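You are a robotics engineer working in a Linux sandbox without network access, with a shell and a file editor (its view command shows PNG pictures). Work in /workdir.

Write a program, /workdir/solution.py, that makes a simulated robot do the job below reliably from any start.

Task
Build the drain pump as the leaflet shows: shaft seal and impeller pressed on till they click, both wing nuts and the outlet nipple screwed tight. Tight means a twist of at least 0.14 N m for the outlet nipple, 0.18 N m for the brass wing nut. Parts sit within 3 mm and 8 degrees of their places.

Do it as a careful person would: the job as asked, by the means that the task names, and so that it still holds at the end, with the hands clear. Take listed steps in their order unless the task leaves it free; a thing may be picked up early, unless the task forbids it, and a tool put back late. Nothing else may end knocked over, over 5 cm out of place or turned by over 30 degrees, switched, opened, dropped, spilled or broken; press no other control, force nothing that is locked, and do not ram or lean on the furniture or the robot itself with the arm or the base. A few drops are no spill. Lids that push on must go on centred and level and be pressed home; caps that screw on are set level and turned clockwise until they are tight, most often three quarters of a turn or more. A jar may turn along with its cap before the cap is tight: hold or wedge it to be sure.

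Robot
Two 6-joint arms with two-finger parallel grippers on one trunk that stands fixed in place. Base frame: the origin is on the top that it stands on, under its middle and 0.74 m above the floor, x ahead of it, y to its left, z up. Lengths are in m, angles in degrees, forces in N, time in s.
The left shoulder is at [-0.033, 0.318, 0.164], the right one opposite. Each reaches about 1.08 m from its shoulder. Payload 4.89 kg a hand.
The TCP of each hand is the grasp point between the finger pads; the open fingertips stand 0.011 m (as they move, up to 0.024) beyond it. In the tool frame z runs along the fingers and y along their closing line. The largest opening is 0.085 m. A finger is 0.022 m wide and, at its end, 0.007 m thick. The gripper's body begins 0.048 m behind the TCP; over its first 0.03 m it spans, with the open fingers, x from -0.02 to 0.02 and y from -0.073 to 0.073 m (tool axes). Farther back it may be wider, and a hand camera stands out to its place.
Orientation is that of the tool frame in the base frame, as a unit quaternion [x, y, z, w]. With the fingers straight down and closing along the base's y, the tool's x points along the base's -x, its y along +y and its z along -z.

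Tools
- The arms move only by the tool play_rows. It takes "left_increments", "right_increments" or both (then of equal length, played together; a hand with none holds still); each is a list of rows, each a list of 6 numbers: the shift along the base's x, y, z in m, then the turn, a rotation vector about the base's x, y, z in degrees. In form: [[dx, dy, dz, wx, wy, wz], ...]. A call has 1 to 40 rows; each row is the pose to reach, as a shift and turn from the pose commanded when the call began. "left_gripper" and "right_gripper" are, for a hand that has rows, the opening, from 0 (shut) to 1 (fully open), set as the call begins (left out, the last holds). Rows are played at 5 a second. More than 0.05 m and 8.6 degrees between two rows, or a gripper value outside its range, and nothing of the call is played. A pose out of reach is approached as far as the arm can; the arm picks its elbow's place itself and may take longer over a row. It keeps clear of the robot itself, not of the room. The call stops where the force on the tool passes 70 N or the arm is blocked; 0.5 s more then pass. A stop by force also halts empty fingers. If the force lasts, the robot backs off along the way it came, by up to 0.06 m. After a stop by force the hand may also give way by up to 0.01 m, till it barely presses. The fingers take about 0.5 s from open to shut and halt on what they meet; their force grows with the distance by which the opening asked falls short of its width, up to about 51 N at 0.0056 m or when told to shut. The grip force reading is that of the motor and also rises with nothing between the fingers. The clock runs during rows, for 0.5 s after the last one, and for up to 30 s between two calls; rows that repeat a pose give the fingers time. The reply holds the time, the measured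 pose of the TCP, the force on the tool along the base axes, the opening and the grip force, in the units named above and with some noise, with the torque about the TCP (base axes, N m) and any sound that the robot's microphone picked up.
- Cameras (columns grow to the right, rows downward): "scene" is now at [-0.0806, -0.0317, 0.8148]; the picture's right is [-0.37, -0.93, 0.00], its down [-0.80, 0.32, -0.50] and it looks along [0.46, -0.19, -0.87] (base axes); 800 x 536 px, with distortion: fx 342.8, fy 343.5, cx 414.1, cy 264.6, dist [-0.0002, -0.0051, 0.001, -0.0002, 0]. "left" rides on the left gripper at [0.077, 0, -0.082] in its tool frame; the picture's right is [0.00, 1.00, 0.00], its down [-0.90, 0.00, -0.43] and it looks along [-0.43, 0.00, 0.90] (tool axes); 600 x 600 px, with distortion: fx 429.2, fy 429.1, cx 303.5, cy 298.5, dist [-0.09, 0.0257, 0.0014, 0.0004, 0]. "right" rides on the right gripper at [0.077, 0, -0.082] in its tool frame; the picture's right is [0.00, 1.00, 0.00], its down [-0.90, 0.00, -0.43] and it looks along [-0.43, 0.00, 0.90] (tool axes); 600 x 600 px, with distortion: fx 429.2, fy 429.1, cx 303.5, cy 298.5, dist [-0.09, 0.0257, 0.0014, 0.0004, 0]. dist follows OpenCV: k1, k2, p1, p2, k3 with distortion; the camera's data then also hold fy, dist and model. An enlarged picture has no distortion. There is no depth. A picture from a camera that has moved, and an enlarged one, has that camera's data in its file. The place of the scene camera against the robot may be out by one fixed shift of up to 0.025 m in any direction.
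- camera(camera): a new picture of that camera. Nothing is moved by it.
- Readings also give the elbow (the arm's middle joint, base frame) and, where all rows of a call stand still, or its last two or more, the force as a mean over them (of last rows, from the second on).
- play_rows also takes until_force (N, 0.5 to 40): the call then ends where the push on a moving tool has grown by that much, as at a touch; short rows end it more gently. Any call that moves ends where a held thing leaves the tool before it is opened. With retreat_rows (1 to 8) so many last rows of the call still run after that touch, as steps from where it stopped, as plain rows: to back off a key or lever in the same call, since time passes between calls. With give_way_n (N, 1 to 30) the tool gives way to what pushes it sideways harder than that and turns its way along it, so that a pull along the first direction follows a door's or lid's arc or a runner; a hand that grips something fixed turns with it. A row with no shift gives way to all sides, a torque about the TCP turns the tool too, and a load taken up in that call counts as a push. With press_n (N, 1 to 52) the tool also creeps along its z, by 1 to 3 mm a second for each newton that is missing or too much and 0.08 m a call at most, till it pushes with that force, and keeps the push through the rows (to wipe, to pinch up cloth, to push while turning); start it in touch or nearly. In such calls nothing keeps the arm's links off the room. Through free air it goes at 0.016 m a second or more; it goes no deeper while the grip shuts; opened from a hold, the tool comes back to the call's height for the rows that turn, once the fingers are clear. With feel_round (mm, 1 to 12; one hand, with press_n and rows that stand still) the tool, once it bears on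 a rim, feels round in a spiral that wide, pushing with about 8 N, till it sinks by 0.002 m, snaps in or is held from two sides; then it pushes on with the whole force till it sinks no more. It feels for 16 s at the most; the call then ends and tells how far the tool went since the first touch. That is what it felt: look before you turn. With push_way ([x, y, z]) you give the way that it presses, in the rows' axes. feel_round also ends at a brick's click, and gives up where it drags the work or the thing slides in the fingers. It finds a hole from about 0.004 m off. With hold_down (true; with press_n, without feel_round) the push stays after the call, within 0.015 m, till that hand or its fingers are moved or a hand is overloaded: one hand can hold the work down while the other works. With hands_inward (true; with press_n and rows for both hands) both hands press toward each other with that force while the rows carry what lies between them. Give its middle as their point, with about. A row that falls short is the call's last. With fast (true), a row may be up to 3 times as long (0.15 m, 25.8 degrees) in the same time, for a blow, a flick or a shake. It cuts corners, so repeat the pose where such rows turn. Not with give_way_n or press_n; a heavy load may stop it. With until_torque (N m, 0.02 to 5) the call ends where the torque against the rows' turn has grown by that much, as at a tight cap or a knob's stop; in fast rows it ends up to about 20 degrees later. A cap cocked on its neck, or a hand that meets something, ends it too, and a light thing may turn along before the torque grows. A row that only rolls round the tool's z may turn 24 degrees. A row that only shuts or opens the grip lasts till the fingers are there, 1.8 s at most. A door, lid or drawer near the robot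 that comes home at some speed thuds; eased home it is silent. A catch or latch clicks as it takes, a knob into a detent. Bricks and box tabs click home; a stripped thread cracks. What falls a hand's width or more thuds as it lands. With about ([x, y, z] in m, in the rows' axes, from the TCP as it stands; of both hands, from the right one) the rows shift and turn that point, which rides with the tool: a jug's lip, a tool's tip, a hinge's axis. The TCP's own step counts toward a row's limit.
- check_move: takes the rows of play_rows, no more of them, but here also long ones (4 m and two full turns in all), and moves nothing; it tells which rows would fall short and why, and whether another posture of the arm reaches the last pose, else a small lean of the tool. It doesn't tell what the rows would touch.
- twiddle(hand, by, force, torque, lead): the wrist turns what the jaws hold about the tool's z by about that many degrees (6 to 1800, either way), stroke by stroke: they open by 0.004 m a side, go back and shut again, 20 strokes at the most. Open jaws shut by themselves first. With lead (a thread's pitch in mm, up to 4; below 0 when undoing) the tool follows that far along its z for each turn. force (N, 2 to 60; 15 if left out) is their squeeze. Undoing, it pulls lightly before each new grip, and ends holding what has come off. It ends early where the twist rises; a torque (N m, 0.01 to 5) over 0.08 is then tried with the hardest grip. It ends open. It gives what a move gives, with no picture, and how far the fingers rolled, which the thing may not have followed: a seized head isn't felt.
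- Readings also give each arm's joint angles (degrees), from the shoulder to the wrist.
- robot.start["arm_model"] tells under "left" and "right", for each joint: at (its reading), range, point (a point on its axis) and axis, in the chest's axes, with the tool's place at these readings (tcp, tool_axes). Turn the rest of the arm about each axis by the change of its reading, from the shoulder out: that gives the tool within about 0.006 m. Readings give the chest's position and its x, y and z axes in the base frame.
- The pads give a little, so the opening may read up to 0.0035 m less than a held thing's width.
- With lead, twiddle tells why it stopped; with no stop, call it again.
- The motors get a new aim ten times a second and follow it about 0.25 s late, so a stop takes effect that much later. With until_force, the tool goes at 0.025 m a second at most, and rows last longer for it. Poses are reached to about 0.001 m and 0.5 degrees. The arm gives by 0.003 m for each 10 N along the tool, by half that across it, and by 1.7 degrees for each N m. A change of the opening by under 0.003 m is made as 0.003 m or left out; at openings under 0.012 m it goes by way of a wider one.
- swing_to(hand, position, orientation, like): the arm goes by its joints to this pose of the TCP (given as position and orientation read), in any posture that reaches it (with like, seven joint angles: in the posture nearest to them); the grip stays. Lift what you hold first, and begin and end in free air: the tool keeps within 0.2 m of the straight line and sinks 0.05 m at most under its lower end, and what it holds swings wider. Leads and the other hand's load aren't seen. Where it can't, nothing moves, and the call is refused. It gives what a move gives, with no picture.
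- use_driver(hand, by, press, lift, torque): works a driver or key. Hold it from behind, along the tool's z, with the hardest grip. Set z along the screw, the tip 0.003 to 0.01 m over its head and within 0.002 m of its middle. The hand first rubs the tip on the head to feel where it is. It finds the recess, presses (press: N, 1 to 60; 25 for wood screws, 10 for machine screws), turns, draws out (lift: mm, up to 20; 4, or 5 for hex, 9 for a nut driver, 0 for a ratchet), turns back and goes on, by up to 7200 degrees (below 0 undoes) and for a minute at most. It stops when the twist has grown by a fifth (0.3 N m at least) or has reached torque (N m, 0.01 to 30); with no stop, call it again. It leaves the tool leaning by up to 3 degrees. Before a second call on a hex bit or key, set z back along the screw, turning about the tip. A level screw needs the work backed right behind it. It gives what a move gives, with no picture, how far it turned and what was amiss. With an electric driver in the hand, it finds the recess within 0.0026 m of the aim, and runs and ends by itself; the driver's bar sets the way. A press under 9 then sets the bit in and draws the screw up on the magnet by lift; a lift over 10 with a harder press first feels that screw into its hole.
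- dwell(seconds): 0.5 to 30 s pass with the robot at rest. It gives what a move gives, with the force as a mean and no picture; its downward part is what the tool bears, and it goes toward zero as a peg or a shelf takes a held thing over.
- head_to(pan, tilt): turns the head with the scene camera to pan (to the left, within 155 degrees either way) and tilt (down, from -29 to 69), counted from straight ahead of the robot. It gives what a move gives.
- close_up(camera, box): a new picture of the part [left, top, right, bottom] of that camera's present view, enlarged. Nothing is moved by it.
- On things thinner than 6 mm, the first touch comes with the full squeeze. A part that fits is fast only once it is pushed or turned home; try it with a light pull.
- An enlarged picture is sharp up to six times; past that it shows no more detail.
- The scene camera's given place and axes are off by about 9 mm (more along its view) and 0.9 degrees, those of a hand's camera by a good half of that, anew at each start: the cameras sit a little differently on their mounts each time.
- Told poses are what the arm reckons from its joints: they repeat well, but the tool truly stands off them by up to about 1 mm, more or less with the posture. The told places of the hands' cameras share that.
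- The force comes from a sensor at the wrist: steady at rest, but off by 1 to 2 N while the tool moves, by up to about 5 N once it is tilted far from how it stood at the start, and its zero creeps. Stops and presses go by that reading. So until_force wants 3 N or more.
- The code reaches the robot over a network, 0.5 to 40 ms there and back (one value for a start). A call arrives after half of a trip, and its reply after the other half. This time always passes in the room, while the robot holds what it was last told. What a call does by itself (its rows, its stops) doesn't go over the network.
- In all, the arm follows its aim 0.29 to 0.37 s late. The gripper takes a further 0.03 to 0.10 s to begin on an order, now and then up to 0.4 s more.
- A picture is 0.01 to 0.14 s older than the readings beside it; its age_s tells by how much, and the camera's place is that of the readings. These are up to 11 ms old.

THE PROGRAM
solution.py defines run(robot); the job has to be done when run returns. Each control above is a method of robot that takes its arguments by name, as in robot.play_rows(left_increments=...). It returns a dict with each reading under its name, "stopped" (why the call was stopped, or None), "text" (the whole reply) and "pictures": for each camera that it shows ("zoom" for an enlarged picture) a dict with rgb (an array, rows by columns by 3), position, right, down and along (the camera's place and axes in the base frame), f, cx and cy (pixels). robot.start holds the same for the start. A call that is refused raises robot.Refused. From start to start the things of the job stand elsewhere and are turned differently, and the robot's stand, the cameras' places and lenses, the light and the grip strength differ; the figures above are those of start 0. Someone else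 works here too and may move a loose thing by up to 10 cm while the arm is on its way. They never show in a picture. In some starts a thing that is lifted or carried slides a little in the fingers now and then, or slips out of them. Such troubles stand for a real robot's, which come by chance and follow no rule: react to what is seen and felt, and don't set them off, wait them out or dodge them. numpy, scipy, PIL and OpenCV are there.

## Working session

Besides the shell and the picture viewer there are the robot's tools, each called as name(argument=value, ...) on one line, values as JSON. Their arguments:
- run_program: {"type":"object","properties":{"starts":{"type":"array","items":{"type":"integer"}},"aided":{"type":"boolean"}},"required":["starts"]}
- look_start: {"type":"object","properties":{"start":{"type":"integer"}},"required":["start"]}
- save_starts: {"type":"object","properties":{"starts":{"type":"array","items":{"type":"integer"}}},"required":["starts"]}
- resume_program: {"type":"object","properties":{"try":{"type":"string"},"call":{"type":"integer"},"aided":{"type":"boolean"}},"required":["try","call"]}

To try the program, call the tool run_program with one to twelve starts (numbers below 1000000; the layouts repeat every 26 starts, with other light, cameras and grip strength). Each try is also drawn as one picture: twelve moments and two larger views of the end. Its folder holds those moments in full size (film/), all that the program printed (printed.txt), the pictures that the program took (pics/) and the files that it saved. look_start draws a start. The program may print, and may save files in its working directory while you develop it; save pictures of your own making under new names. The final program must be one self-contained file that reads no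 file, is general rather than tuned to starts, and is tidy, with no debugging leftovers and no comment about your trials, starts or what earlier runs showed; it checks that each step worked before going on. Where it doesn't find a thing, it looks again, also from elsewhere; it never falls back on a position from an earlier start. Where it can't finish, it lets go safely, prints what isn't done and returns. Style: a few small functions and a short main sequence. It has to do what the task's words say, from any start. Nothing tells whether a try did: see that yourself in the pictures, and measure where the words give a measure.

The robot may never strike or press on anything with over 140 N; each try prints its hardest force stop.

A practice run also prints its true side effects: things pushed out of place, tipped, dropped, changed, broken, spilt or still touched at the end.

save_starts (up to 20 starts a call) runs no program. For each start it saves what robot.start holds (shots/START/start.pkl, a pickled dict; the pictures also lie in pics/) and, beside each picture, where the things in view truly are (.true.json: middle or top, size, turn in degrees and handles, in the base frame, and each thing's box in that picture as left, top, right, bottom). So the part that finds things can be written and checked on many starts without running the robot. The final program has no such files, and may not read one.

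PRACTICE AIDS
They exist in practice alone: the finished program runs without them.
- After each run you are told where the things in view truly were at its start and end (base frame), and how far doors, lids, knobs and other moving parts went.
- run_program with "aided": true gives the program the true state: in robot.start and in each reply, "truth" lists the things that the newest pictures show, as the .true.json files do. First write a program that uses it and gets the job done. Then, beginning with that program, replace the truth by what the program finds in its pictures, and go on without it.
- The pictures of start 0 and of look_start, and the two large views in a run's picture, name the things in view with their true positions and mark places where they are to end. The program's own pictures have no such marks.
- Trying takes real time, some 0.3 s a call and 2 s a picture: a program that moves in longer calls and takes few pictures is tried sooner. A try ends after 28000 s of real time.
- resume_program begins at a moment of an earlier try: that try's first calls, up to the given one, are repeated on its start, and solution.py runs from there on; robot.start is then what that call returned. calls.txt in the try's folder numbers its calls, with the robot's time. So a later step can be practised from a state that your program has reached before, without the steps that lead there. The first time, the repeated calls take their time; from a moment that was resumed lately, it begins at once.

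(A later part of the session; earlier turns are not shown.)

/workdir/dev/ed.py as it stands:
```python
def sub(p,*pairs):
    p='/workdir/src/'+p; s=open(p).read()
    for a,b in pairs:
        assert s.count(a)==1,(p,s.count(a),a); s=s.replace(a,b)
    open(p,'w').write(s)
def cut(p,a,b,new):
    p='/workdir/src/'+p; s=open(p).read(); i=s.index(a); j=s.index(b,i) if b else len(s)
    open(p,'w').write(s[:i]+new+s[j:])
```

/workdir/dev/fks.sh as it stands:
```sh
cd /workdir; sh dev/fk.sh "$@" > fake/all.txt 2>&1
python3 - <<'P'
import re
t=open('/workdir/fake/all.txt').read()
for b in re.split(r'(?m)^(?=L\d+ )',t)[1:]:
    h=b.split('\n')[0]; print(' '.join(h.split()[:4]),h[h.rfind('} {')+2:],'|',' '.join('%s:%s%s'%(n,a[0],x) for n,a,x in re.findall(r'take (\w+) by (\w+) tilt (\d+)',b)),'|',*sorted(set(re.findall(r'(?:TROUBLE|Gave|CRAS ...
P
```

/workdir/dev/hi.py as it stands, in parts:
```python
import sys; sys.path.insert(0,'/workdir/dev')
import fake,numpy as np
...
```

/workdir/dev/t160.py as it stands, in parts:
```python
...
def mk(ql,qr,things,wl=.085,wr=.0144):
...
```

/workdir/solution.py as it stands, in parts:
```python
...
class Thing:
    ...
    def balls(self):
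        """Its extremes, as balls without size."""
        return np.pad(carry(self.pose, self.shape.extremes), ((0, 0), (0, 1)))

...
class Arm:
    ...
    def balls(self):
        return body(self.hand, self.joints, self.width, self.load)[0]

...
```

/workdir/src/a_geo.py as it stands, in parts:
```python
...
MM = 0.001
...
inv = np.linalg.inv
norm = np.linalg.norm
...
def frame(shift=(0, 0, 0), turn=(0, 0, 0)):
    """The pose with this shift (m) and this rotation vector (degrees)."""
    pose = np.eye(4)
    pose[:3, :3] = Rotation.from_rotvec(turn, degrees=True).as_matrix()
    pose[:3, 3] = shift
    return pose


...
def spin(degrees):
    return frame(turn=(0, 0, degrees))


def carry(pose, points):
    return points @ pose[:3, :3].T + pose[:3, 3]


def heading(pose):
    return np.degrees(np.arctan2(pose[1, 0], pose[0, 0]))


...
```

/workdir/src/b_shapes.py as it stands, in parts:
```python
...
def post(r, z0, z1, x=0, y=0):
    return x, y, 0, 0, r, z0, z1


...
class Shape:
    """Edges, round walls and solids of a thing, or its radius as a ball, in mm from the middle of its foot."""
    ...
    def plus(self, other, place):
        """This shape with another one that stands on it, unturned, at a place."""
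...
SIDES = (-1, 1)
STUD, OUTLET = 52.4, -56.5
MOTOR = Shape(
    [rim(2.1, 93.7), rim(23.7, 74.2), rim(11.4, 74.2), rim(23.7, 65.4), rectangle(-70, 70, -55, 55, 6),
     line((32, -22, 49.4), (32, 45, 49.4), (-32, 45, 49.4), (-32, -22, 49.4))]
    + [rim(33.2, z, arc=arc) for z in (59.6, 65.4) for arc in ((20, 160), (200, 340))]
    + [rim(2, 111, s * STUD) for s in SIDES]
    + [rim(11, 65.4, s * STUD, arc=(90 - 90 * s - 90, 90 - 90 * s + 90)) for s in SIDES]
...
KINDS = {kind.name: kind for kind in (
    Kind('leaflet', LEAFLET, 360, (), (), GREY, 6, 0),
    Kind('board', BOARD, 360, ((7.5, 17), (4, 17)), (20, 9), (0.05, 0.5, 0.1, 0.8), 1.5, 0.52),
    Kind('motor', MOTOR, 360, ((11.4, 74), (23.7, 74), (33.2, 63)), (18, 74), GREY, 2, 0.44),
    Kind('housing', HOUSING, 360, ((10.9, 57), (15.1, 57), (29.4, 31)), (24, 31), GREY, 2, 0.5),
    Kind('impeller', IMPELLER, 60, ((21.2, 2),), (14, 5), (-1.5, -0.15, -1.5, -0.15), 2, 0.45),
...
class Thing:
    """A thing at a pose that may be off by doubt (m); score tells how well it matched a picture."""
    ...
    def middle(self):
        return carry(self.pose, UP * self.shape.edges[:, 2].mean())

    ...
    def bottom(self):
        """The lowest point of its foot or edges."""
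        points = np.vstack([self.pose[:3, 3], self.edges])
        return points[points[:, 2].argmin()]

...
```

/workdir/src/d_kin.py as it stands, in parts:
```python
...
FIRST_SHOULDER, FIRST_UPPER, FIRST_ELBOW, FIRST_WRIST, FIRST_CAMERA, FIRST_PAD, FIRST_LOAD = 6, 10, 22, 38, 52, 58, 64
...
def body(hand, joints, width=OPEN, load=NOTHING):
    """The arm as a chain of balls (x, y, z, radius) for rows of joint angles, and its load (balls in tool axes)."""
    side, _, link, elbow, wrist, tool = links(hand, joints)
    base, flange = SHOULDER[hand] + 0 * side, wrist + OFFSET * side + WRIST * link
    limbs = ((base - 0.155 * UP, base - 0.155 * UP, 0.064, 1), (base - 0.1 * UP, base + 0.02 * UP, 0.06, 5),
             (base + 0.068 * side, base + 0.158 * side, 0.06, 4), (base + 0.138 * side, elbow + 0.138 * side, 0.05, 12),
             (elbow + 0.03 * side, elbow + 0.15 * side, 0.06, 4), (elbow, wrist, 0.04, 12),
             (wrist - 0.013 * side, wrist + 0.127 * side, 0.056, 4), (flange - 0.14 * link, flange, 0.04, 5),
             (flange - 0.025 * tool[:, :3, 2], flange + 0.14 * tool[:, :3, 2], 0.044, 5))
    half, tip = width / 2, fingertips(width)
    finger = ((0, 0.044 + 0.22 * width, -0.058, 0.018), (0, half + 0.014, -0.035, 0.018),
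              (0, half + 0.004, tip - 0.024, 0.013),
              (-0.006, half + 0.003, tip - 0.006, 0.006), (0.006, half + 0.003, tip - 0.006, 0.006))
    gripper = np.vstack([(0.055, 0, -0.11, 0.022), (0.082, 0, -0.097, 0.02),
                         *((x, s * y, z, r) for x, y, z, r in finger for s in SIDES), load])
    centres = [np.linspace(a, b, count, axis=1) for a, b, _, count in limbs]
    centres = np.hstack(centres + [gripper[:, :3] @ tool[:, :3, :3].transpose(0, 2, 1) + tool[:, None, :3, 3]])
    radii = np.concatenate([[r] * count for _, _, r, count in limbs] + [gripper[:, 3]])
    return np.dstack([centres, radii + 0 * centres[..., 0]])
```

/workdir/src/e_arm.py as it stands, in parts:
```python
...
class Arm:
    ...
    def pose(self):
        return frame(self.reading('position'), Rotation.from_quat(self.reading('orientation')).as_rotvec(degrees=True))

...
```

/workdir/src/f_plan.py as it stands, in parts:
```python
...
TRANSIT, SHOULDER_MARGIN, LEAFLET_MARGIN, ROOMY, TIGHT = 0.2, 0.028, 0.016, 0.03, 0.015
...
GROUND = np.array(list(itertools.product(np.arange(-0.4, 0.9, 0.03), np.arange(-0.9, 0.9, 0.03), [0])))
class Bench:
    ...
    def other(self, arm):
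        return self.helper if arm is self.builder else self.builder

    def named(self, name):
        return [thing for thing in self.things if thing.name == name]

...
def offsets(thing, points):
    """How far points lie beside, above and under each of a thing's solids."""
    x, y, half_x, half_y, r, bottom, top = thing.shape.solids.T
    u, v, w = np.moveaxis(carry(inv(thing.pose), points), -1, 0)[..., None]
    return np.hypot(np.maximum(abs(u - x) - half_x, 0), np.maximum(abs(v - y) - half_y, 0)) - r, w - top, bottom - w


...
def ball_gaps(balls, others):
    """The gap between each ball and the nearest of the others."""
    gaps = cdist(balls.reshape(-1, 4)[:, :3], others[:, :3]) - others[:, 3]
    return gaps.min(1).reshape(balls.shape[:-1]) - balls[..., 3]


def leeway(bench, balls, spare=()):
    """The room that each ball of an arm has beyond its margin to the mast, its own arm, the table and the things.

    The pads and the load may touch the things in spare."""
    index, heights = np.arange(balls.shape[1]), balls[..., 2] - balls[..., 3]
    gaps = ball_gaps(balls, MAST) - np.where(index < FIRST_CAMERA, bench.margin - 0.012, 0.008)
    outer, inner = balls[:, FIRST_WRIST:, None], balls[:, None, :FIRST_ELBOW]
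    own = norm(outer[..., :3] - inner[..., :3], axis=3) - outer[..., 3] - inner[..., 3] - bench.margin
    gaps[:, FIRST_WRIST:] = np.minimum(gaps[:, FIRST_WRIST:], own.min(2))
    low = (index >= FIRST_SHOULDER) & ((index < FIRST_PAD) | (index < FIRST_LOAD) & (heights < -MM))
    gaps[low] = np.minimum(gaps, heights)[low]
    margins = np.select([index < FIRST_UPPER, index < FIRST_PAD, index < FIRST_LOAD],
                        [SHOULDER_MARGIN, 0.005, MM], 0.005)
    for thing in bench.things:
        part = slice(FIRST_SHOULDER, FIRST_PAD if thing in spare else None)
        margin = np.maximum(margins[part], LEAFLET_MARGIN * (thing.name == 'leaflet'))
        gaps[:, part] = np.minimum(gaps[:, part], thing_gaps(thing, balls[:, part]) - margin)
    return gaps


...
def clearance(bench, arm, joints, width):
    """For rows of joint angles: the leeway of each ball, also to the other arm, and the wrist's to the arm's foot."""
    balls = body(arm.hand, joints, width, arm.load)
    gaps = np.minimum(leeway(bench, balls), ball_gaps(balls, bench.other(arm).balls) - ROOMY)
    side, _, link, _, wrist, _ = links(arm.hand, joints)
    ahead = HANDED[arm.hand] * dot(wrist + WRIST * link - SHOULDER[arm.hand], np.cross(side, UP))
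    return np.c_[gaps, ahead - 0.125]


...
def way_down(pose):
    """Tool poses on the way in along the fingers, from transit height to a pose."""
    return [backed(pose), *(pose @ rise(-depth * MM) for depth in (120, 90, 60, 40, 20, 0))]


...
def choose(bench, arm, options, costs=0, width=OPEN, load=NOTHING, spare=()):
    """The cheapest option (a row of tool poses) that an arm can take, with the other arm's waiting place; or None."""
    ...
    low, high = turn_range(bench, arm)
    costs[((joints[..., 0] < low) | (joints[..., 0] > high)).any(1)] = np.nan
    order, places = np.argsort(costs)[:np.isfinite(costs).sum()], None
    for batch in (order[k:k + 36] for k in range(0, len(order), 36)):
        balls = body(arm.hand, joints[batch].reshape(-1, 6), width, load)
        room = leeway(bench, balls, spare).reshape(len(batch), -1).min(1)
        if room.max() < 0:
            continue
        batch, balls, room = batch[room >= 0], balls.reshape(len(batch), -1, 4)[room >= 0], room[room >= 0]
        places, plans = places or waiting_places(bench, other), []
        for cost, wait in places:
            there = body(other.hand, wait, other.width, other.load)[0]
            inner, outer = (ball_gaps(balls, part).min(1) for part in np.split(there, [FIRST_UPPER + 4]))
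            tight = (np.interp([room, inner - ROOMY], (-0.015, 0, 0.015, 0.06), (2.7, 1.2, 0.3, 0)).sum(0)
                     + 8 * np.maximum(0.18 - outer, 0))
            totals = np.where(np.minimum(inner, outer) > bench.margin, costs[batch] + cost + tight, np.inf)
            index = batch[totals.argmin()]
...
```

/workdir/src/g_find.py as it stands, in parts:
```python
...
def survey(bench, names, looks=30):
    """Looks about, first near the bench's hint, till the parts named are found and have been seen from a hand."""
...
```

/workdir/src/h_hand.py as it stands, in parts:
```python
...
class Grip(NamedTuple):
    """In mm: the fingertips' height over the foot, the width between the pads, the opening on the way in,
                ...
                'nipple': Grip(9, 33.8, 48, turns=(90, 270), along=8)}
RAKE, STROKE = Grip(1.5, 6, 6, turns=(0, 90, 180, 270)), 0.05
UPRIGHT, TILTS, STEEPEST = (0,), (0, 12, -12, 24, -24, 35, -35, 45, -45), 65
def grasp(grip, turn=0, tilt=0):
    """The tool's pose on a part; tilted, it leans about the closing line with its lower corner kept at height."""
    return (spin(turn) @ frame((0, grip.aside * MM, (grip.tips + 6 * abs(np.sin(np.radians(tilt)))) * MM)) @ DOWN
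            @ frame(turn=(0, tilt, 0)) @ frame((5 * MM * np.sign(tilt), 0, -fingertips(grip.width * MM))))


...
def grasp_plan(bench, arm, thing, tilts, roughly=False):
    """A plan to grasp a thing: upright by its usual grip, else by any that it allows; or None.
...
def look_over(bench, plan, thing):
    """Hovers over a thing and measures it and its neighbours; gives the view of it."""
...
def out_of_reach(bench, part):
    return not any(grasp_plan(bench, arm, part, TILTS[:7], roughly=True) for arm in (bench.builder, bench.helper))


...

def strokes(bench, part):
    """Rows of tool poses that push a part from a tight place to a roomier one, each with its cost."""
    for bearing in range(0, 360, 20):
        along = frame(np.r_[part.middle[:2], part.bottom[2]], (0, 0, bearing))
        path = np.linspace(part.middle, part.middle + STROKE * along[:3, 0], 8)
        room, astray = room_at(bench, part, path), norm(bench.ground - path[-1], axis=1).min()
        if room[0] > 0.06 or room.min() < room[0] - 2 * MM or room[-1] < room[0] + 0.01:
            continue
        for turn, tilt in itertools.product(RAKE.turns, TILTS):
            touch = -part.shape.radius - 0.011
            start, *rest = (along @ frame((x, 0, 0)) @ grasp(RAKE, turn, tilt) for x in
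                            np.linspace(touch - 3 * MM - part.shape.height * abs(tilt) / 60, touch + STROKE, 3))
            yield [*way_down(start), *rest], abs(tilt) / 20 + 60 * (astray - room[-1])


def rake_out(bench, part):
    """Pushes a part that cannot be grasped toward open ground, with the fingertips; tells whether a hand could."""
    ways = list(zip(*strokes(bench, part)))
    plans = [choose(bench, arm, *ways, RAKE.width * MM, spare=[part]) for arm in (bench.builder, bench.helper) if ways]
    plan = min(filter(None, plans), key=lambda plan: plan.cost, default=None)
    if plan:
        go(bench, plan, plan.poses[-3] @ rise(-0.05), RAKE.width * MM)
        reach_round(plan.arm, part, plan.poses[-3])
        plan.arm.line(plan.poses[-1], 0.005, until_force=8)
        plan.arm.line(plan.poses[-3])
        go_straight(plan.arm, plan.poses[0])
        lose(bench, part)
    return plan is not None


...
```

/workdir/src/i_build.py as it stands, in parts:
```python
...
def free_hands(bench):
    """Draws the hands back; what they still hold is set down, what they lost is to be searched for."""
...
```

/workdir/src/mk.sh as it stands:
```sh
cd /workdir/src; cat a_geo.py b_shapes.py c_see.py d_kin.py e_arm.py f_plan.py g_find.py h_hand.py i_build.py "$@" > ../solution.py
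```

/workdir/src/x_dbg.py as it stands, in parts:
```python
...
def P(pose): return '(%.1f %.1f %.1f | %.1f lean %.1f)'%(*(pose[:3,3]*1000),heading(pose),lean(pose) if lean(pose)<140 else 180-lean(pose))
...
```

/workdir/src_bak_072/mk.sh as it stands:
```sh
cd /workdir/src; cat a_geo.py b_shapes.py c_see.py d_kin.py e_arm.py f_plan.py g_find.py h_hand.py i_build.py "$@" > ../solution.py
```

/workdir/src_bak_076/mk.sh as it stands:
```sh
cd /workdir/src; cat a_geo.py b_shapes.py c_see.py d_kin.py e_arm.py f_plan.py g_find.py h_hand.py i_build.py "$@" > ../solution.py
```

```bash
cd /workdir && cat > /tmp/e2.py <<'E'
import sys; sys.path.insert(0,'/workdir/dev')
from ed import sub
sub('f_plan.py',
('''def leeway(bench, balls, spare=()):''','''def guarded(balls):
    """An arm's balls, with the wider berth that the robot keeps between the palm and its arms."""
    return balls + np.outer(np.arange(balls.shape[1]) == FIRST_CAMERA - 1, (0, 0, 0, 0.012))


def leeway(bench, balls, spare=()):'''),
('''outer, inner = balls[:, FIRST_WRIST:, None], balls''','''outer, inner = guarded(balls)[:, FIRST_WRIST:, None], balls'''),
('''ball_gaps(balls, bench.other(arm).balls) - ROOMY)''','''ball_gaps(guarded(balls), bench.other(arm).balls) - ROOMY)'''),
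('''balls.reshape(len(batch), -1, 4)[room >= 0]''','''guarded(balls).reshape(len(batch), -1, 4)[room >= 0]'''),
)
sub('d_kin.py',('elbow + 0.15 * side','elbow + 0.158 * side'))
E
python /tmp/e2.py && sh src/mk.sh && awk 'length>120' solution.py; sh dev/fks.sh > /tmp/fks_after.txt 2>&1; diff <(sed 's/cpu=[0-9]*//' /tmp/fks_before.txt) <(sed 's/cpu=[0-9]*//' /tmp/fks_after.txt) | grep '^[<>]' | sort -k2,2V -s
```

```text
< L1 t=558 h=[0.04/0.05/0.09]  {} | impeller:r24 nipple:r12 | 
> L1 t=557 h=[0.04/0.05/0.08]  {} | impeller:r24 nipple:r12 | 
< L4 t=671 h=[0.02/0.06/0.16]  {} | impeller:r12 ring:r12 housing:r12 nut:r24 nipple:l12 | 
> L4 t=669 h=[0.02/0.07/0.16]  {} | impeller:r12 ring:r12 housing:r12 nut:r24 nipple:l12 | 
< L10 t=689 h=[0.02/0.07/0.13]  {} | ring:r24 housing:l24 nut:r35 nut:r45 ball:r12 nipple:r12 | 
> L10 t=674 h=[0.03/0.08/0.17]  {} | ring:r24 housing:r24 nut:r35 nut:r45 ball:r12 nipple:r12 | 
< L12 t=591 h=[0.04/0.05/0.11]  {} | motor:l0 ball:r24 | MOTOR rows 28 high 0 max 0.04 
> L12 t=592 h=[0.04/0.05/0.11]  {} | motor:l0 ball:r24 | MOTOR rows 28 high 0 max 0.04 
< L13 t=647 h=[0.04/0.05/0.14]  {} | nut:l0 ball:l12 nipple:r35 | 
> L13 t=617 h=[0.03/0.06/0.14]  {} | nut:l0 ball:l12 nipple:r35 | 
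< L15 t=589 h=[0.04/0.08/0.22]  {} | seal:r35 nut:r12 nipple:r24 | 
> L15 t=587 h=[0.04/0.04/0.08]  {} | seal:r35 nut:r12 nipple:r24 | 
< L16 t=598 h=[0.03/0.06/0.17]  {} | seal:r12 impeller:l12 nut:r12 | 
> L16 t=601 h=[0.03/0.06/0.17]  {} | seal:r12 impeller:r35 nut:r12 | TROUBLE lay_on_shaft('impeller',): there is no room for the fingers round the 
< L25 t=649 h=[0.04/0.08/0.17]  {'left-arm': (0.013, 'stand_motor', 49)} | motor:l12 seal:r12 impeller:r35 ball:r12 | MOTOR rows 31 high 6 max 0.10 
> L25 t=646 h=[0.04/0.08/0.17]  {'left-arm': (0.013, 'stand_motor', 51)} | motor:l12 seal:r12 impeller:r35 ball:r12 | MOTOR rows 31 high 6 max 0.10 
```

```bash
cd /workdir && grep "^STEP [3489] \|inv" runs/076_start158/log.txt && cat > src/z.py <<'E'

_room=room_at
def _pre(bench):
    global room_at
    for name in ('seal','nut','ball','nipple','impeller','housing'):
        try:
            survey(bench,[name]); t=bench.named(name)[0]
            look_over(bench,grasp_plan(bench,bench.builder,t,TILTS,True),t)
            room_at=lambda *a:_room(*a)-_room(*a).flat[0]
            print('RAKE',name,P(t.pose),rake_out(bench,t)); room_at=_room
            survey(bench,[name]); print('NOW',[P(x.pose) for x in bench.named(name)])
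        except Trouble as e: print('TROUBLE',e); free_hands(bench)
STEPS=STEPS[:3]+(('x',_pre),)
E
sed -i "s/^RESUME=.*/RESUME=('076_start158',3)/; s/^LAST=.*/LAST=99/" src/y.py && sh src/mk.sh x_dbg.py y.py z.py
```

```text
   inv leaflet (514.3 -175.3 0.0 | -47.0 lean 0.0) doubt 0.012 score 0.64
   inv board (231.2 -59.3 0.0 | -43.8 lean 0.0) doubt 0.012 score 0.83
   inv ring (180.6 -11.1 19.0 | 0.0 lean 0.0) doubt 0.012 score 0.87
   inv nut (323.3 -480.8 0.0 | 155.0 lean 0.0) doubt 0.012 score 0.80
   inv motor (306.7 -345.0 0.0 | -43.2 lean 0.0) doubt 0.012 score 0.72
   inv housing (517.0 -466.0 0.0 | -7.1 lean 0.0) doubt 0.012 score 0.87
   inv impeller (182.5 -250.6 0.0 | -2.7 lean 0.0) doubt 0.012 score 0.78
   inv nipple (139.6 -331.0 0.0 | 0.0 lean 0.0) doubt 0.012 score 0.70
   inv ball (65.1 -280.3 0.0 | -0.0 lean 0.0) doubt 0.012 score 0.95
   inv seal (11.1 -226.7 0.0 | -0.0 lean 0.0) doubt 0.012 score 0.77
STEP 3 put the seal on call 73 t=185 cpu=46
STEP 4 press the seal home call 122 t=254 cpu=52
STEP 8 put the housing on call 227 t=389 cpu=64
STEP 9 start the first wing nut call 252 t=419 cpu=67
```

resume_program(try="076_start158", call=73)

```text
start 158: the program ran to its end; ended at 444 s after 100 calls; force stops 0; side effects: none; picture: runs/079_start158/film.png
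truly, at the start (base frame, m): drain pump motor middle [0.311, -0.342, 0.056], turned -43.0 degrees; sealing ring middle [0.185, -0.013, 0.022], turned -44.0 degrees; pump housing middle [0.516, -0.481, 0.029], turned -7.0 degrees; check ball middle [0.069, -0.277, 0.008], turned 179.0 degrees; shaft seal middle [0.016, -0.224, 0.006], turned -21.0 degrees; impeller middle [0.185, -0.253, 0.007], turned 117.0 degrees; brass wing nut middle [0.569, -0.633, 0.009], turned 1.0 degrees; brass wing nut middle [0.324, -0.48, 0.009], turned 155.0 degrees; outlet nipple middle [0.143, -0.333, 0.02], turned -69.0 degrees; leaflet middle [0.504, -0.166, 0.133], turned -47.0 degrees; small parts board middle [0.207, -0.034, 0.01], turned -44.0 degrees
truly, at the end (base frame, m): drain pump motor middle [0.311, -0.342, 0.056], turned -43.0 degrees; sealing ring middle [0.185, -0.013, 0.022], turned -44.0 degrees; pump housing middle [0.521, -0.49, 0.029], turned -11.0 degrees; check ball middle [0.145, -0.246, 0.008], turned 132.0 degrees; shaft seal middle [0.054, -0.195, 0.006], turned -27.0 degrees; impeller middle [0.208, -0.215, 0.007], turned 119.0 degrees; brass wing nut middle [0.569, -0.633, 0.009], turned 1.0 degrees; brass wing nut middle [0.362, -0.487, 0.009], turned 105.0 degrees; outlet nipple middle [0.176, -0.373, 0.02], turned -69.0 degrees; leaflet middle [0.504, -0.166, 0.133], turned -47.0 degrees
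END t=444 pics=25 cpu=60
```

```bash
cd /workdir && grep -v "^left_\|^right_\|free_hand\|withdraw" runs/079_start158/log.txt | cut -c1-200 | head -120
```

```text
STEP 3 x call 73 t=0 cpu=0
   track ball True (69.6 -277.2 0.0 | -5.0 lean 0.0) share 1.00 o001_ball
   track seal True (15.7 -224.1 3.5 | -0.2 lean 3.4) share 0.81 o002_seal
  r:reach_rou #80 t=202 (-11.1 -237.3 34.8 | -50.3 lean 23.9) w=6.7 g=0 F=[-0.2  0.8  0.1] T=[-0.1  -0.04 -0.03]  
  r:reach_rou #81 t=204 (-10.2 -237.5 31.7 | -50.3 lean 23.9) w=6.7 g=0 F=[-0.1  0.5 -0.3] T=[-0.04  0.   -0.03]  
  r:rake_out #82 t=207 (34.2 -201.8 31.4 | -49.8 lean 23.9) w=6.7 g=0 F=[-0.1  0.3 -0.3] T=[-0.06 -0.04 -0.03]  
  r:rake_out #83 t=208 (-9.6 -238.4 31.5 | -49.8 lean 23.9) w=6.7 g=0 F=[ 0.3  1.  -0.4] T=[-0.11  0.03 -0.09]  
RAKE seal (15.7 -224.1 3.5 | -0.2 lean 3.4) True
   seen impeller (184.7 -252.6 0.0 | -2.5 lean 0.0) doubt 0.012 score 0.67
   seen nipple (143.3 -332.7 0.0 | -0.0 lean 0.0) doubt 0.012 score 0.60
   seen ball (69.3 -276.6 0.0 | -0.0 lean 0.0) doubt 0.012 score 0.90
   seen seal (53.9 -194.2 0.0 | 0.0 lean 0.0) doubt 0.012 score 0.65
NOW ['(53.9 -194.2 0.0 | 0.0 lean 0.0)']
   seen ball (69.3 -276.6 0.0 | -0.0 lean 0.0) doubt 0.012 score 0.86
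   seen seal (53.9 -193.5 0.0 | -0.0 lean 0.0) doubt 0.012 score 0.73
   seen board (236.8 -61.6 0.0 | -43.4 lean 0.0) doubt 0.012 score 0.73
   seen motor (311.7 -341.3 0.0 | -43.4 lean 0.0) doubt 0.012 score 0.74
   seen impeller (185.2 -252.4 0.0 | -2.8 lean 0.0) doubt 0.012 score 0.69
   seen nipple (142.6 -332.5 0.0 | -0.0 lean 0.0) doubt 0.012 score 0.67
   seen ball (69.0 -277.6 0.0 | 0.0 lean 0.0) doubt 0.012 score 0.97
   seen seal (53.5 -194.6 0.0 | 0.0 lean 0.0) doubt 0.012 score 0.71
   seen board (235.4 -61.2 0.0 | -44.1 lean 0.0) doubt 0.012 score 0.76
   seen ring (185.2 -12.4 19.0 | -0.0 lean 0.0) doubt 0.012 score 0.87
   seen seal (53.4 -195.2 0.0 | -0.0 lean 0.0) doubt 0.012 score 0.72
   seen nut (324.9 -479.2 0.0 | 155.7 lean 0.0) doubt 0.012 score 0.73
   seen motor (311.1 -342.0 0.0 | -43.3 lean 0.0) doubt 0.012 score 0.73
   seen housing (519.9 -460.3 0.0 | -7.3 lean 0.0) doubt 0.012 score 0.80
   seen impeller (184.9 -253.7 0.0 | -2.8 lean 0.0) doubt 0.012 score 0.76
   seen nipple (142.0 -333.1 0.0 | -0.0 lean 0.0) doubt 0.012 score 0.71
   seen board (235.5 -61.9 0.0 | -44.0 lean 0.0) doubt 0.012 score 0.79
   seen ring (185.0 -13.3 19.0 | 0.0 lean 0.0) doubt 0.012 score 0.86
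   seen motor (310.9 -340.9 0.0 | -43.3 lean 0.0) doubt 0.012 score 0.74
   seen housing (519.6 -459.4 0.0 | -7.3 lean 0.0) doubt 0.012 score 0.84
   seen nut (568.9 -632.4 0.0 | -0.5 lean 0.0) doubt 0.012 score 0.68
   seen nut (324.2 -479.3 0.0 | 155.8 lean 0.0) doubt 0.012 score 0.62
   track nut True (324.5 -479.7 0.0 | 155.0 lean 0.0) share 0.79 o003_nut
  r:reach_rou #113 t=314 (293.0 -479.6 30.4 | -0.1 lean 11.9) w=6.5 g=0 F=[ 0.2  0.  -0.5] T=[0.   0.07 0.06]  
  r:reach_rou #114 t=315 (293.1 -479.9 27.5 | -0.1 lean 11.9) w=6.5 g=0 F=[-0.1  0.2 -0.5] T=[-0.04  0.02  0.07]  
  r:rake_out #115 t=318 (347.6 -479.4 27.2 | 0.0 lean 11.8) w=6.5 g=0 F=[-0.7  0.4 -0.8] T=[-0.08 -0.04  0.05]  
  r:rake_out #116 t=320 (291.2 -480.1 27.2 | 0.3 lean 12.3) w=6.5 g=0 F=[ 0.2  0.4 -0.6] T=[-0.06  0.08  0.05]  
RAKE nut (324.5 -479.7 0.0 | 155.0 lean 0.0) True
   seen motor (311.2 -341.1 0.0 | -43.5 lean 0.0) doubt 0.012 score 0.71
   seen housing (520.0 -459.7 0.0 | -7.2 lean 0.0) doubt 0.012 score 0.88
   seen impeller (185.1 -252.4 0.0 | -2.9 lean 0.0) doubt 0.012 score 0.73
   seen nipple (141.7 -332.1 0.0 | 0.0 lean 0.0) doubt 0.012 score 0.68
   seen nut (570.0 -633.7 0.0 | -4.1 lean 0.0) doubt 0.012 score 0.61
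   seen nut (362.5 -486.8 0.0 | 122.7 lean 0.0) doubt 0.012 score 0.52
NOW ['(568.9 -632.4 0.0 | -0.5 lean 0.0)', '(362.5 -486.8 0.0 | 122.7 lean 0.0)']
   track impeller True (186.1 -252.0 0.0 | -2.9 lean 0.0) share 0.86 o004_impeller
   track nipple True (143.4 -332.8 0.0 | -0.0 lean 0.0) share 0.86 o005_nipple
   track seal True (53.7 -193.7 0.0 | -0.0 lean 0.0) share 0.99 o006_seal
   track ball True (69.3 -276.6 0.0 | -5.0 lean 0.0) share 1.00 o007_ball
  r:reach_rou #125 t=343 (38.2 -287.5 29.7 | 129.9 lean 35.0) w=5.9 g=0 F=[ 0.1  0.9 -0.3] T=[-0.11 -0.02 -0.09]  
  r:reach_rou #126 t=344 (38.7 -289.0 27.6 | 129.9 lean 35.0) w=5.9 g=0 F=[ 0.1  1.1 -0.4] T=[-0.13 -0.01 -0.07]  
  r:rake_out #127 t=347 (72.7 -260.6 27.6 | 130.2 lean 35.4) w=5.9 g=0 F=[ 0.6  0.9 -0.5] T=[-0.1   0.02 -0.11] stopped in row 12 (right hand): the force on the tool changed by as much as was asked; t
  r:rake_out #128 t=348 (39.6 -289.2 27.0 | 130.1 lean 34.7) w=5.9 g=0 F=[ 0.4  0.6 -0.1] T=[-0.03  0.01 -0.09]  
RAKE ball (69.3 -276.6 0.0 | -5.0 lean 0.0) True
   seen board (234.4 -60.6 0.0 | -44.2 lean 0.0) doubt 0.012 score 0.65
   seen motor (311.5 -341.2 0.0 | -43.6 lean 0.0) doubt 0.025 score 0.64
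   seen impeller (184.8 -252.4 0.0 | -3.0 lean 0.0) doubt 0.012 score 0.69
   seen ring (184.7 -11.4 19.0 | 0.0 lean 0.0) doubt 0.012 score 0.70
   seen nipple (142.7 -332.7 0.0 | -0.0 lean 0.0) doubt 0.012 score 0.56
   seen ball (144.8 -246.4 0.0 | -0.0 lean 0.0) doubt 0.012 score 0.89
   seen seal (53.6 -193.7 0.0 | -0.0 lean 0.0) doubt 0.012 score 0.65
NOW ['(144.8 -246.4 0.0 | -0.0 lean 0.0)']
   track ball True (144.4 -245.4 0.0 | -0.0 lean 0.0) share 1.00 o008_ball
   track nipple True (142.9 -332.5 0.0 | -0.0 lean 0.0) share 0.71 o009_nipple
  r:reach_rou #137 t=369 (108.0 -288.7 30.0 | 50.1 lean 35.1) w=5.1 g=0 F=[ 0.8  1.3 -0.4] T=[-0.19  0.11  0.08]  
  r:reach_rou #138 t=370 (107.8 -289.6 28.0 | 50.1 lean 35.1) w=5.1 g=0 F=[ 1.   1.6 -0.5] T=[-0.26  0.14  0.09]  
  r:rake_out #139 t=374 (165.0 -339.4 27.4 | 50.1 lean 35.1) w=5.1 g=0 F=[ 0.7  1.4 -0.5] T=[-0.22  0.13  0.07]  
  r:rake_out #140 t=376 (108.0 -290.7 27.7 | 49.7 lean 34.7) w=5.1 g=0 F=[ 1.   0.8 -0.6] T=[-0.14  0.14  0.01]  
RAKE nipple (142.9 -332.5 0.0 | -0.0 lean 0.0) True
   seen motor (312.2 -341.2 0.0 | -43.3 lean 0.0) doubt 0.012 score 0.75
   seen impeller (185.4 -252.8 0.0 | -2.7 lean 0.0) doubt 0.012 score 0.75
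   seen nipple (175.8 -373.1 0.0 | -0.0 lean 0.0) doubt 0.012 score 0.75
   seen ball (144.2 -245.7 0.0 | -0.0 lean 0.0) doubt 0.012 score 0.98
   seen nut (363.2 -487.8 0.0 | 81.4 lean 0.0) doubt 0.012 score 0.56
   seen seal (53.1 -194.2 0.0 | 0.0 lean 0.0) doubt 0.012 score 0.76
NOW ['(175.8 -373.1 0.0 | -0.0 lean 0.0)']
   track nipple True (175.8 -373.5 0.0 | 0.0 lean 0.0) share 0.89 o010_nipple
   track impeller True (185.6 -252.7 0.0 | -2.9 lean 0.0) share 0.82 o011_impeller
  r:reach_rou #149 t=394 (169.6 -282.2 30.7 | 59.8 lean 24.0) w=5.1 g=0 F=[ 0.6  0.6 -0.2] T=[-0.1   0.1   0.03]  
  r:reach_rou #150 t=396 (168.9 -283.3 27.2 | 59.9 lean 24.0) w=5.1 g=0 F=[ 0.8  1.3 -0.1] T=[-0.18  0.08  0.05]  
  r:rake_out #151 t=399 (196.5 -232.5 28.3 | 60.2 lean 24.1) w=5.1 g=0 F=[ 0.3  0.5 -0.5] T=[-0.12  0.05  0.02]  
  r:rake_out #152 t=400 (168.4 -283.5 28.2 | 59.9 lean 23.9) w=5.1 g=0 F=[ 0.8  1.5 -0.4] T=[-0.21  0.14  0.04]  
RAKE impeller (185.6 -252.7 0.0 | -2.9 lean 0.0) True
   seen board (234.8 -60.4 0.0 | -44.1 lean 0.0) doubt 0.012 score 0.78
   seen motor (312.0 -341.5 0.0 | -43.3 lean 0.0) doubt 0.012 score 0.65
   seen impeller (207.2 -214.4 0.0 | -1.2 lean 0.0) doubt 0.012 score 0.70
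   seen ring (184.4 -11.6 19.0 | 0.0 lean 0.0) doubt 0.012 score 0.91
   seen nipple (175.4 -373.4 0.0 | -0.0 lean 0.0) doubt 0.012 score 0.65
   seen ball (144.1 -245.9 0.0 | -0.0 lean 0.0) doubt 0.012 score 0.96
   seen seal (52.7 -194.5 0.0 | 0.0 lean 0.0) doubt 0.012 score 0.70
NOW ['(207.2 -214.4 0.0 | -1.2 lean 0.0)']
   track housing True (519.3 -460.0 0.0 | -7.3 lean 0.0) share 0.87 o012_housing
  r:reach_rou #161 t=423 (469.6 -374.7 29.7 | -60.0 lean 11.8) w=6.7 g=0 F=[0.  0.2 0.1] T=[-0.02  0.02  0.02]  
  r:reach_rou #162 t=424 (470.7 -374.9 26.8 | -60.0 lean 11.8) w=6.7 g=0 F=[-0.3  0.6  0. ] T=[-0.09 -0.04  0.02]  
  r:rake_out #163 t=428 (502.4 -431.0 27.2 | -60.1 lean 12.2) w=6.7 g=0 F=[-0.2  1.1 -0.1] T=[-0.14 -0.01  0.  ]  
  r:rake_out #164 t=429 (469.7 -374.7 28.1 | -60.0 lean 12.0) w=6.7 g=0 F=[ 0.   0.5 -0.7] T=[-0.06 -0.01 -0.01]  
RAKE housing (519.3 -460.0 0.0 | -7.3 lean 0.0) True
   seen motor (310.7 -341.0 0.0 | -43.3 lean 0.0) doubt 0.025 score 0.68
   seen housing (524.8 -468.2 0.0 | -10.7 lean 0.0) doubt 0.012 score 0.81
   seen nut (362.0 -487.2 0.0 | 107.4 lean 0.0) doubt 0.012 score 0.74
   seen nut (569.2 -633.0 0.0 | 1.2 lean 0.0) doubt 0.012 score 0.69
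NOW ['(524.8 -468.2 0.0 | -10.7 lean 0.0)']
The pump is built.
```

```bash
cd /workdir && cat > /tmp/e3.py <<'E'
import sys; sys.path.insert(0,'/workdir/dev')
from ed import sub
sub('h_hand.py',
('''        for turn, tilt in itertools.product(RAKE.turns, TILTS):
            touch = -part.shape.radius - 0.011
''','''        touch = carry(inv(along), part.edges)[:, 0].min() - 0.011
        for turn, tilt in itertools.product(RAKE.turns, TILTS):
'''),
('Grip(1.5, 6, 6, turns','Grip(2.5, 6, 6, turns'))
E
python /tmp/e3.py; sh src/mk.sh; cat > dev/rk.py <<'E'
import sys
exec(open('dev/t160.py').read().split("b=mk(np")[0])
b=mk(np.array([30,-24.5,98,73.8,90,0]),np.array([0,-24.5,98,73.8,90,0]),[('motor',.45,-.3,20,.002),('leaflet',.8,-.2,-70,.012)],.046,.046)
b.ground=GROUND[norm(GROUND-(.45,-.3,0),axis=1)<.25]
name,lying=sys.argv[1],int(sys.argv[2])
b.pump.shape=MOTOR if name in('seal','impeller','ring','housing') else b.pump.shape.plus(Shape(solids=[post(16,102,120,s*STUD) for s in SIDES]),(0,0,0))
rng=np.random.default_rng(1); print(name,lying)
for y in range(96,-97,-12):
  row=''
  for x in range(-108,109,12):
    t=Thing(KINDS[name],spin(rng.uniform(0,360))@frame(turn=(90*lying,0,0)),.002)
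    t.pose=b.pump.pose@frame((x*MM-t.middle[0],y*MM-t.middle[1],-t.bottom[2]+.006*(abs(x)<70 and abs(y)<55)))@t.pose
    be,ab,un=offsets(b.pump,t.edges)
    if ((be<=0)&(ab<-MM)&(un<0)).any(): row+='  '; continue
    b.things.append(t); c='#'
    for b.margin in (ROOMY,):
        if not out_of_reach(b,t) or grasp_plan(b,b.builder,t,TILTS): c='.'
        else:
            ways=list(zip(*strokes(b,t)))
            if ways and any(choose(b,a,*ways,.006,spare=[t]) for a in (b.builder,b.helper)): c='r'
            elif not ways: c='0'
    b.things.remove(t); row+=c+' '
  print(row)
E
for a in "nut 0" "nut 1" "ball 0" "nipple 1" "seal 0" "impeller 0"; do python dev/rk.py $a > "/tmp/rk_$a.txt" & done; wait; paste "/tmp/rk_nut 0.txt" "/tmp/rk_nut 1.txt" "/tmp/rk_ball 0.txt"; paste "/tmp/rk_nipple 1.txt" "/tmp/rk_seal 0.txt" "/tmp/rk_impeller 0.txt"
```

```text
nut 0	nut 1	ball 0
. . . . . . . . . . . . . . . . . . . 	. . . . . . . . . . r . . . . . . . . 	. . . . . . . . . . . . . . . . . . . 
. . . . . . . . . . . . . . . . . . . 	. . . . . . . . r . . . . . . . . . . 	. . . . . . . . . . . . . . . . . . . 
. . . . . . . . . . . . . . . . . . . 	. . . r . r r . . r r r r . r . . . . 	. . . . . . . . . . . . . . . . . . . 
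. . . . . . . #     #   . . . . . . . 	. . . . .               .     . . . . 	. . . . . . . . . . . . . . . . . . . 
. . . . . r               . . . . . . 	. . r   . r               . r   . . . 	. . . . . .               . . . . . . 
. . . . . #               . . . . . . 	. . .   . .               r r   r . . 	. . . . . #               . . . . . . 
. . . . . #               # . . . . . 	. . r   . #               # .   . r . 	. . . . . #               # . . . . . 
. . . . . #               # . . . . . 	. . .   # #               # .   . . . 	. . . . . #               # . . . . . 
. . . . . #               # . . . . . 	. . .   . #               # #   # r . 	. . . . . #               . . . . . . 
. . . . # #               # . . . . . 	r . .   # #               # .   . . . 	. . . . . #               # . . . . . 
. . . . # #               # . . . . . 	. . r   # #               # # . . . . 	. . . . . .               . . . . . . 
. . . # . #               r . . . . . 	. r .   # #               r r   . . . 	. . . . . . #           # . . . . . . 
. . . . . #             . . . . . . . 	. . .   r #               r .   . . . 	. . . . . . #           . . . . . . . 
. . . . r . #     #       . . . . . . 	. . r r   .               #   r . . . 	. . . . . . .           . . . . . . . 
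. . . . . . . . . . . . . . . . . . . 	. . . . r . . . r # r . . . r . . . . 	. . . . . . . . . . . . . . . . . . . 
. . . . . . . . . . . . . . . . . . . 	. . . r r r . . . r . r r . r . . . . 	. . . . . . . . . . . . . . . . . . . 
. . . . . . . . . . . . . . . . . . . 	. . . . . . . . . r . . . . . . . . . 	. . . . . . . . . . . . . . . . . . . 
nipple 1	seal 0	impeller 0
. . . . . . . . . . . . . . . . . . . 	. . . . . . . . . . . . . . . . . . . 	. . . . . . . . . . . . . . . . . . . 
. . . . . . r . r . . . . . . . . . . 	. . . . . . . . . . . . . . . . . . . 	. . . . . . . . . . . . . . . . . . . 
. . . .   . r     # # . r . r . r . . 	. . . . . . . . . . . . . . . . . . . 	. . .                           . . . 
. . . . .                     .   . . 	. . .                           . . . 	. .                               . . 
. .     .                   r     . . 	. . .   . .               . .   . . . 	. .     .                   .     . . 
. .     r                   r     . . 	. . .   . .               . .   . . . 	. .     .                   .     . . 
. . #   # #                 #     r . 	. . .   . #               # .   . . . 	. .     .                   .     . . 
. .     #                   .     . . 	. . .   . #               . .   . . . 	. .     .                   .     . . 
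. # .   .                   #     . . 	. . .   . #               . .   . . . 	. .     .                   .     . . 
r . .   #                   #     . . 	. . .   . #               . .   . . . 	. .     .                   .     . . 
. r .   # #                 # . . . . 	. . .   . #               . .   . . . 	. .     .                   .     . . 
. r .   r #                 r   . . . 	. . .   . # #           # . .   . . . 	. .     # #               . .     . . 
. . .   . #                 r .   . . 	. . .   . . #           . . .   . . . 	. .     r #               . .     . . 
. . r r   .             # #     . . . 	. . .                           . . . 	. .                               . . 
. . r .   . .               .   . . . 	. . . . . . . . . . . . . . . . . . . 	. . .                           . . . 
. . . r r r . . . . . r . . r . . . . 	. . . . . . . . . . . . . . . . . . . 	. . . . . . . . . . . . . . . . . . . 
. . . . . . . . . r . . . . . . . . . 	. . . . . . . . . . . . . . . . . . . 	. . . . . . . . . . . . . . . . . . . 
```

```bash
cd /workdir && cat > /tmp/e4.py <<'E'
import re
s=open('/workdir/src/h_hand.py').read()
a=s.index('def strokes('); b=s.index('def rake_out(')
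s=s[:a]+'''def strokes(bench, part):
    """Rows of tool poses that push a part from a tight place to a roomier one, each with its cost."""
    for bearing in heading(bench.pump.pose) + np.arange(0, 360, 15):
        along = frame(np.r_[part.middle[:2], part.bottom[2]], (0, 0, bearing))
        path = np.linspace(part.middle, part.middle + STROKE * along[:3, 0], 8)
        room, astray = room_at(bench, part, path), norm(bench.ground - path[-1], axis=1).min()
        if room[0] > 0.06 or room.min() < room[0] - 2 * MM or room[-1] < room[0] + 5 * MM:
            continue
        touch = carry(inv(along), part.edges)[:, 0].min() - 0.011
        for turn, tilt in itertools.product(RAKE.turns, TILTS):
            tool = grasp(RAKE, turn, tilt)
            run_up = 3 * MM + part.shape.height * max(tool[0, 2] / tool[2, 2], 0)
            start, *rest = (along @ frame((x, 0, 0)) @ tool for x in np.linspace(touch - run_up, touch + STROKE, 3))
            yield [*way_down(start), *rest], abs(tilt) / 20 + 60 * (astray - room[-1])


'''+s[b:]
s=s.replace("turns=(0, 90, 180, 270)), 0.05","turns=(0, 90, 180, 270)), 0.06")
open('/workdir/src/h_hand.py','w').write(s)
E
python /tmp/e4.py; sh src/mk.sh; for a in "nut 0" "nut 1" "ball 0" "nipple 1" "seal 0" "impeller 0"; do python dev/rk.py $a > "/tmp/rk_$a.txt" & done; wait; paste "/tmp/rk_nut 0.txt" "/tmp/rk_nut 1.txt" "/tmp/rk_ball 0.txt"; paste "/tmp/rk_nipple 1.txt" "/tmp/rk_seal 0.txt" "/tmp/rk_impeller 0.txt"
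```

```text
nut 0	nut 1	ball 0
. . . . . . . . . . . . . . . . . . . 	. . . . . . . . . . r . . . . . . . . 	. . . . . . . . . . . . . . . . . . . 
. . . . . . . . . . . . . . . . . . . 	. . . . . . . . r . . . . . . . . . . 	. . . . . . . . . . . . . . . . . . . 
. . . . . . . . . . . . . . . . . . . 	. . . r . r r . . r r r r . r . . . . 	. . . . . . . . . . . . . . . . . . . 
. . . . . . . r     #   . . . . . . . 	. . . . .               .     . . . . 	. . . . . . . . . . . . . . . . . . . 
. . . . . r               . . . . . . 	. . r   . r               . r   . . . 	. . . . . .               . . . . . . 
. . . . . r               . . . . . . 	. . .   . .               r r   r . . 	. . . . . r               . . . . . . 
. . . . . #               # . . . . . 	. . r   . r               # .   . r . 	. . . . . #               # . . . . . 
. . . . . #               # . . . . . 	. . .   r #               # .   . . . 	. . . . . #               # . . . . . 
. . . . . #               # . . . . . 	. . .   . #               # r   r r . 	. . . . . #               . . . . . . 
. . . . r #               # . . . . . 	r . .   r #               # .   . . . 	. . . . . #               # . . . . . 
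. . . . r #               r . . . . . 	. . r   r #               r r . . . . 	. . . . . .               . . . . . . 
. . . # . #               r . . . . . 	. r .   # #               r r   . . . 	. . . . . . #           # . . . . . . 
. . . . . r             . . . . . . . 	. . .   r r               r .   . . . 	. . . . . . #           . . . . . . . 
. . . . r . #     #       . . . . . . 	. . r r   .               r   r . . . 	. . . . . . .           . . . . . . . 
. . . . . . . . . . . . . . . . . . . 	. . . . r . . . r r r . . . r . . . . 	. . . . . . . . . . . . . . . . . . . 
. . . . . . . . . . . . . . . . . . . 	. . . r r r . . . r . r r . r . . . . 	. . . . . . . . . . . . . . . . . . . 
. . . . . . . . . . . . . . . . . . . 	. . . . . . . . . r . . . . . . . . . 	. . . . . . . . . . . . . . . . . . . 
nipple 1	seal 0	impeller 0
. . . . . . . . . . . . . . . . . . . 	. . . . . . . . . . . . . . . . . . . 	. . . . . . . . . . . . . . . . . . . 
. . . . . . r . r . . . . . . . . . . 	. . . . . . . . . . . . . . . . . . . 	. . . . . . . . . . . . . . . . . . . 
. . . .   . r     r r . r . r . r . . 	. . . . . . . . . . . . . . . . . . . 	. . .                           . . . 
. . . . .                     .   . . 	. . .                           . . . 	. .                               . . 
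. .     .                   r     . . 	. . .   . .               . .   . . . 	. .     .                   .     . . 
. .     r                   r     . . 	. . .   . .               . .   . . . 	. .     .                   .     . . 
. . r   r #                 r     r . 	. . .   . #               # .   . . . 	. .     .                   .     . . 
. .     #                   .     . . 	. . .   . #               . .   . . . 	. .     .                   .     . . 
. r .   .                   r     . . 	. . .   . #               . .   . . . 	. .     .                   .     . . 
r . .   #                   r     . . 	. . .   . #               . .   . . . 	. .     .                   .     . . 
. r .   # #                 r . . . . 	. . .   . #               . .   . . . 	. .     .                   .     . . 
. r .   # #                 r   . . . 	. . .   . # #           # . .   . . . 	. .     r #               . .     . . 
. . .   . #                 r .   . . 	. . .   . . #           . . .   . . . 	. .     r r               . .     . . 
. . r r   .             # #     . . . 	. . .                           . . . 	. .                               . . 
. . r .   . .               .   . . . 	. . . . . . . . . . . . . . . . . . . 	. . .                           . . . 
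. . . r r r . . . . . r . . r . . . . 	. . . . . . . . . . . . . . . . . . . 	. . . . . . . . . . . . . . . . . . . 
. . . . . . . . . r . . . . . . . . . 	. . . . . . . . . . . . . . . . . . . 	. . . . . . . . . . . . . . . . . . . 
```

```bash
cd /workdir && sh src/mk.sh && awk 'length>120' solution.py; python -m pyflakes solution.py 2>&1 | head; cat dev/fks.sh dev/fk.sh; sh dev/fks.sh > /tmp/fks_after2.txt 2>&1; diff <(sed 's/cpu=[0-9]*//' /tmp/fks_after.txt) <(sed 's/cpu=[0-9]*//' /tmp/fks_after2.txt); nproc
```

```text
python3.13: No module named pyflakes
cd /workdir; sh dev/fk.sh "$@" > fake/all.txt 2>&1
python3 - <<'P'
import re
t=open('/workdir/fake/all.txt').read()
for b in re.split(r'(?m)^(?=L\d+ )',t)[1:]:
    h=b.split('\n')[0]; print(' '.join(h.split()[:4]),h[h.rfind('} {')+2:],'|',' '.join('%s:%s%s'%(n,a[0],x) for n,a,x in re.findall(r'take (\w+) by (\w+) tilt (\d+)',b)),'|',*sorted(set(re.findall(r'(?:TROUBLE|Gave|CRASH|MOTOR)[^;\n]{0,70}',b))), b[-300:] if 'CRASH' in b else '')
P
cd /workdir; export OMP_NUM_THREADS=1 OPENBLAS_NUM_THREADS=1
echo ${@:-$(seq 0 25)} | tr ' ' '\n' | xargs -P2 -I{} sh -c 'timeout 600 python3 dev/fake.py {} > fake/{}.txt 2>&1'
for s in ${@:-$(seq 0 25)}; do cat fake/$s.txt; done
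2
```

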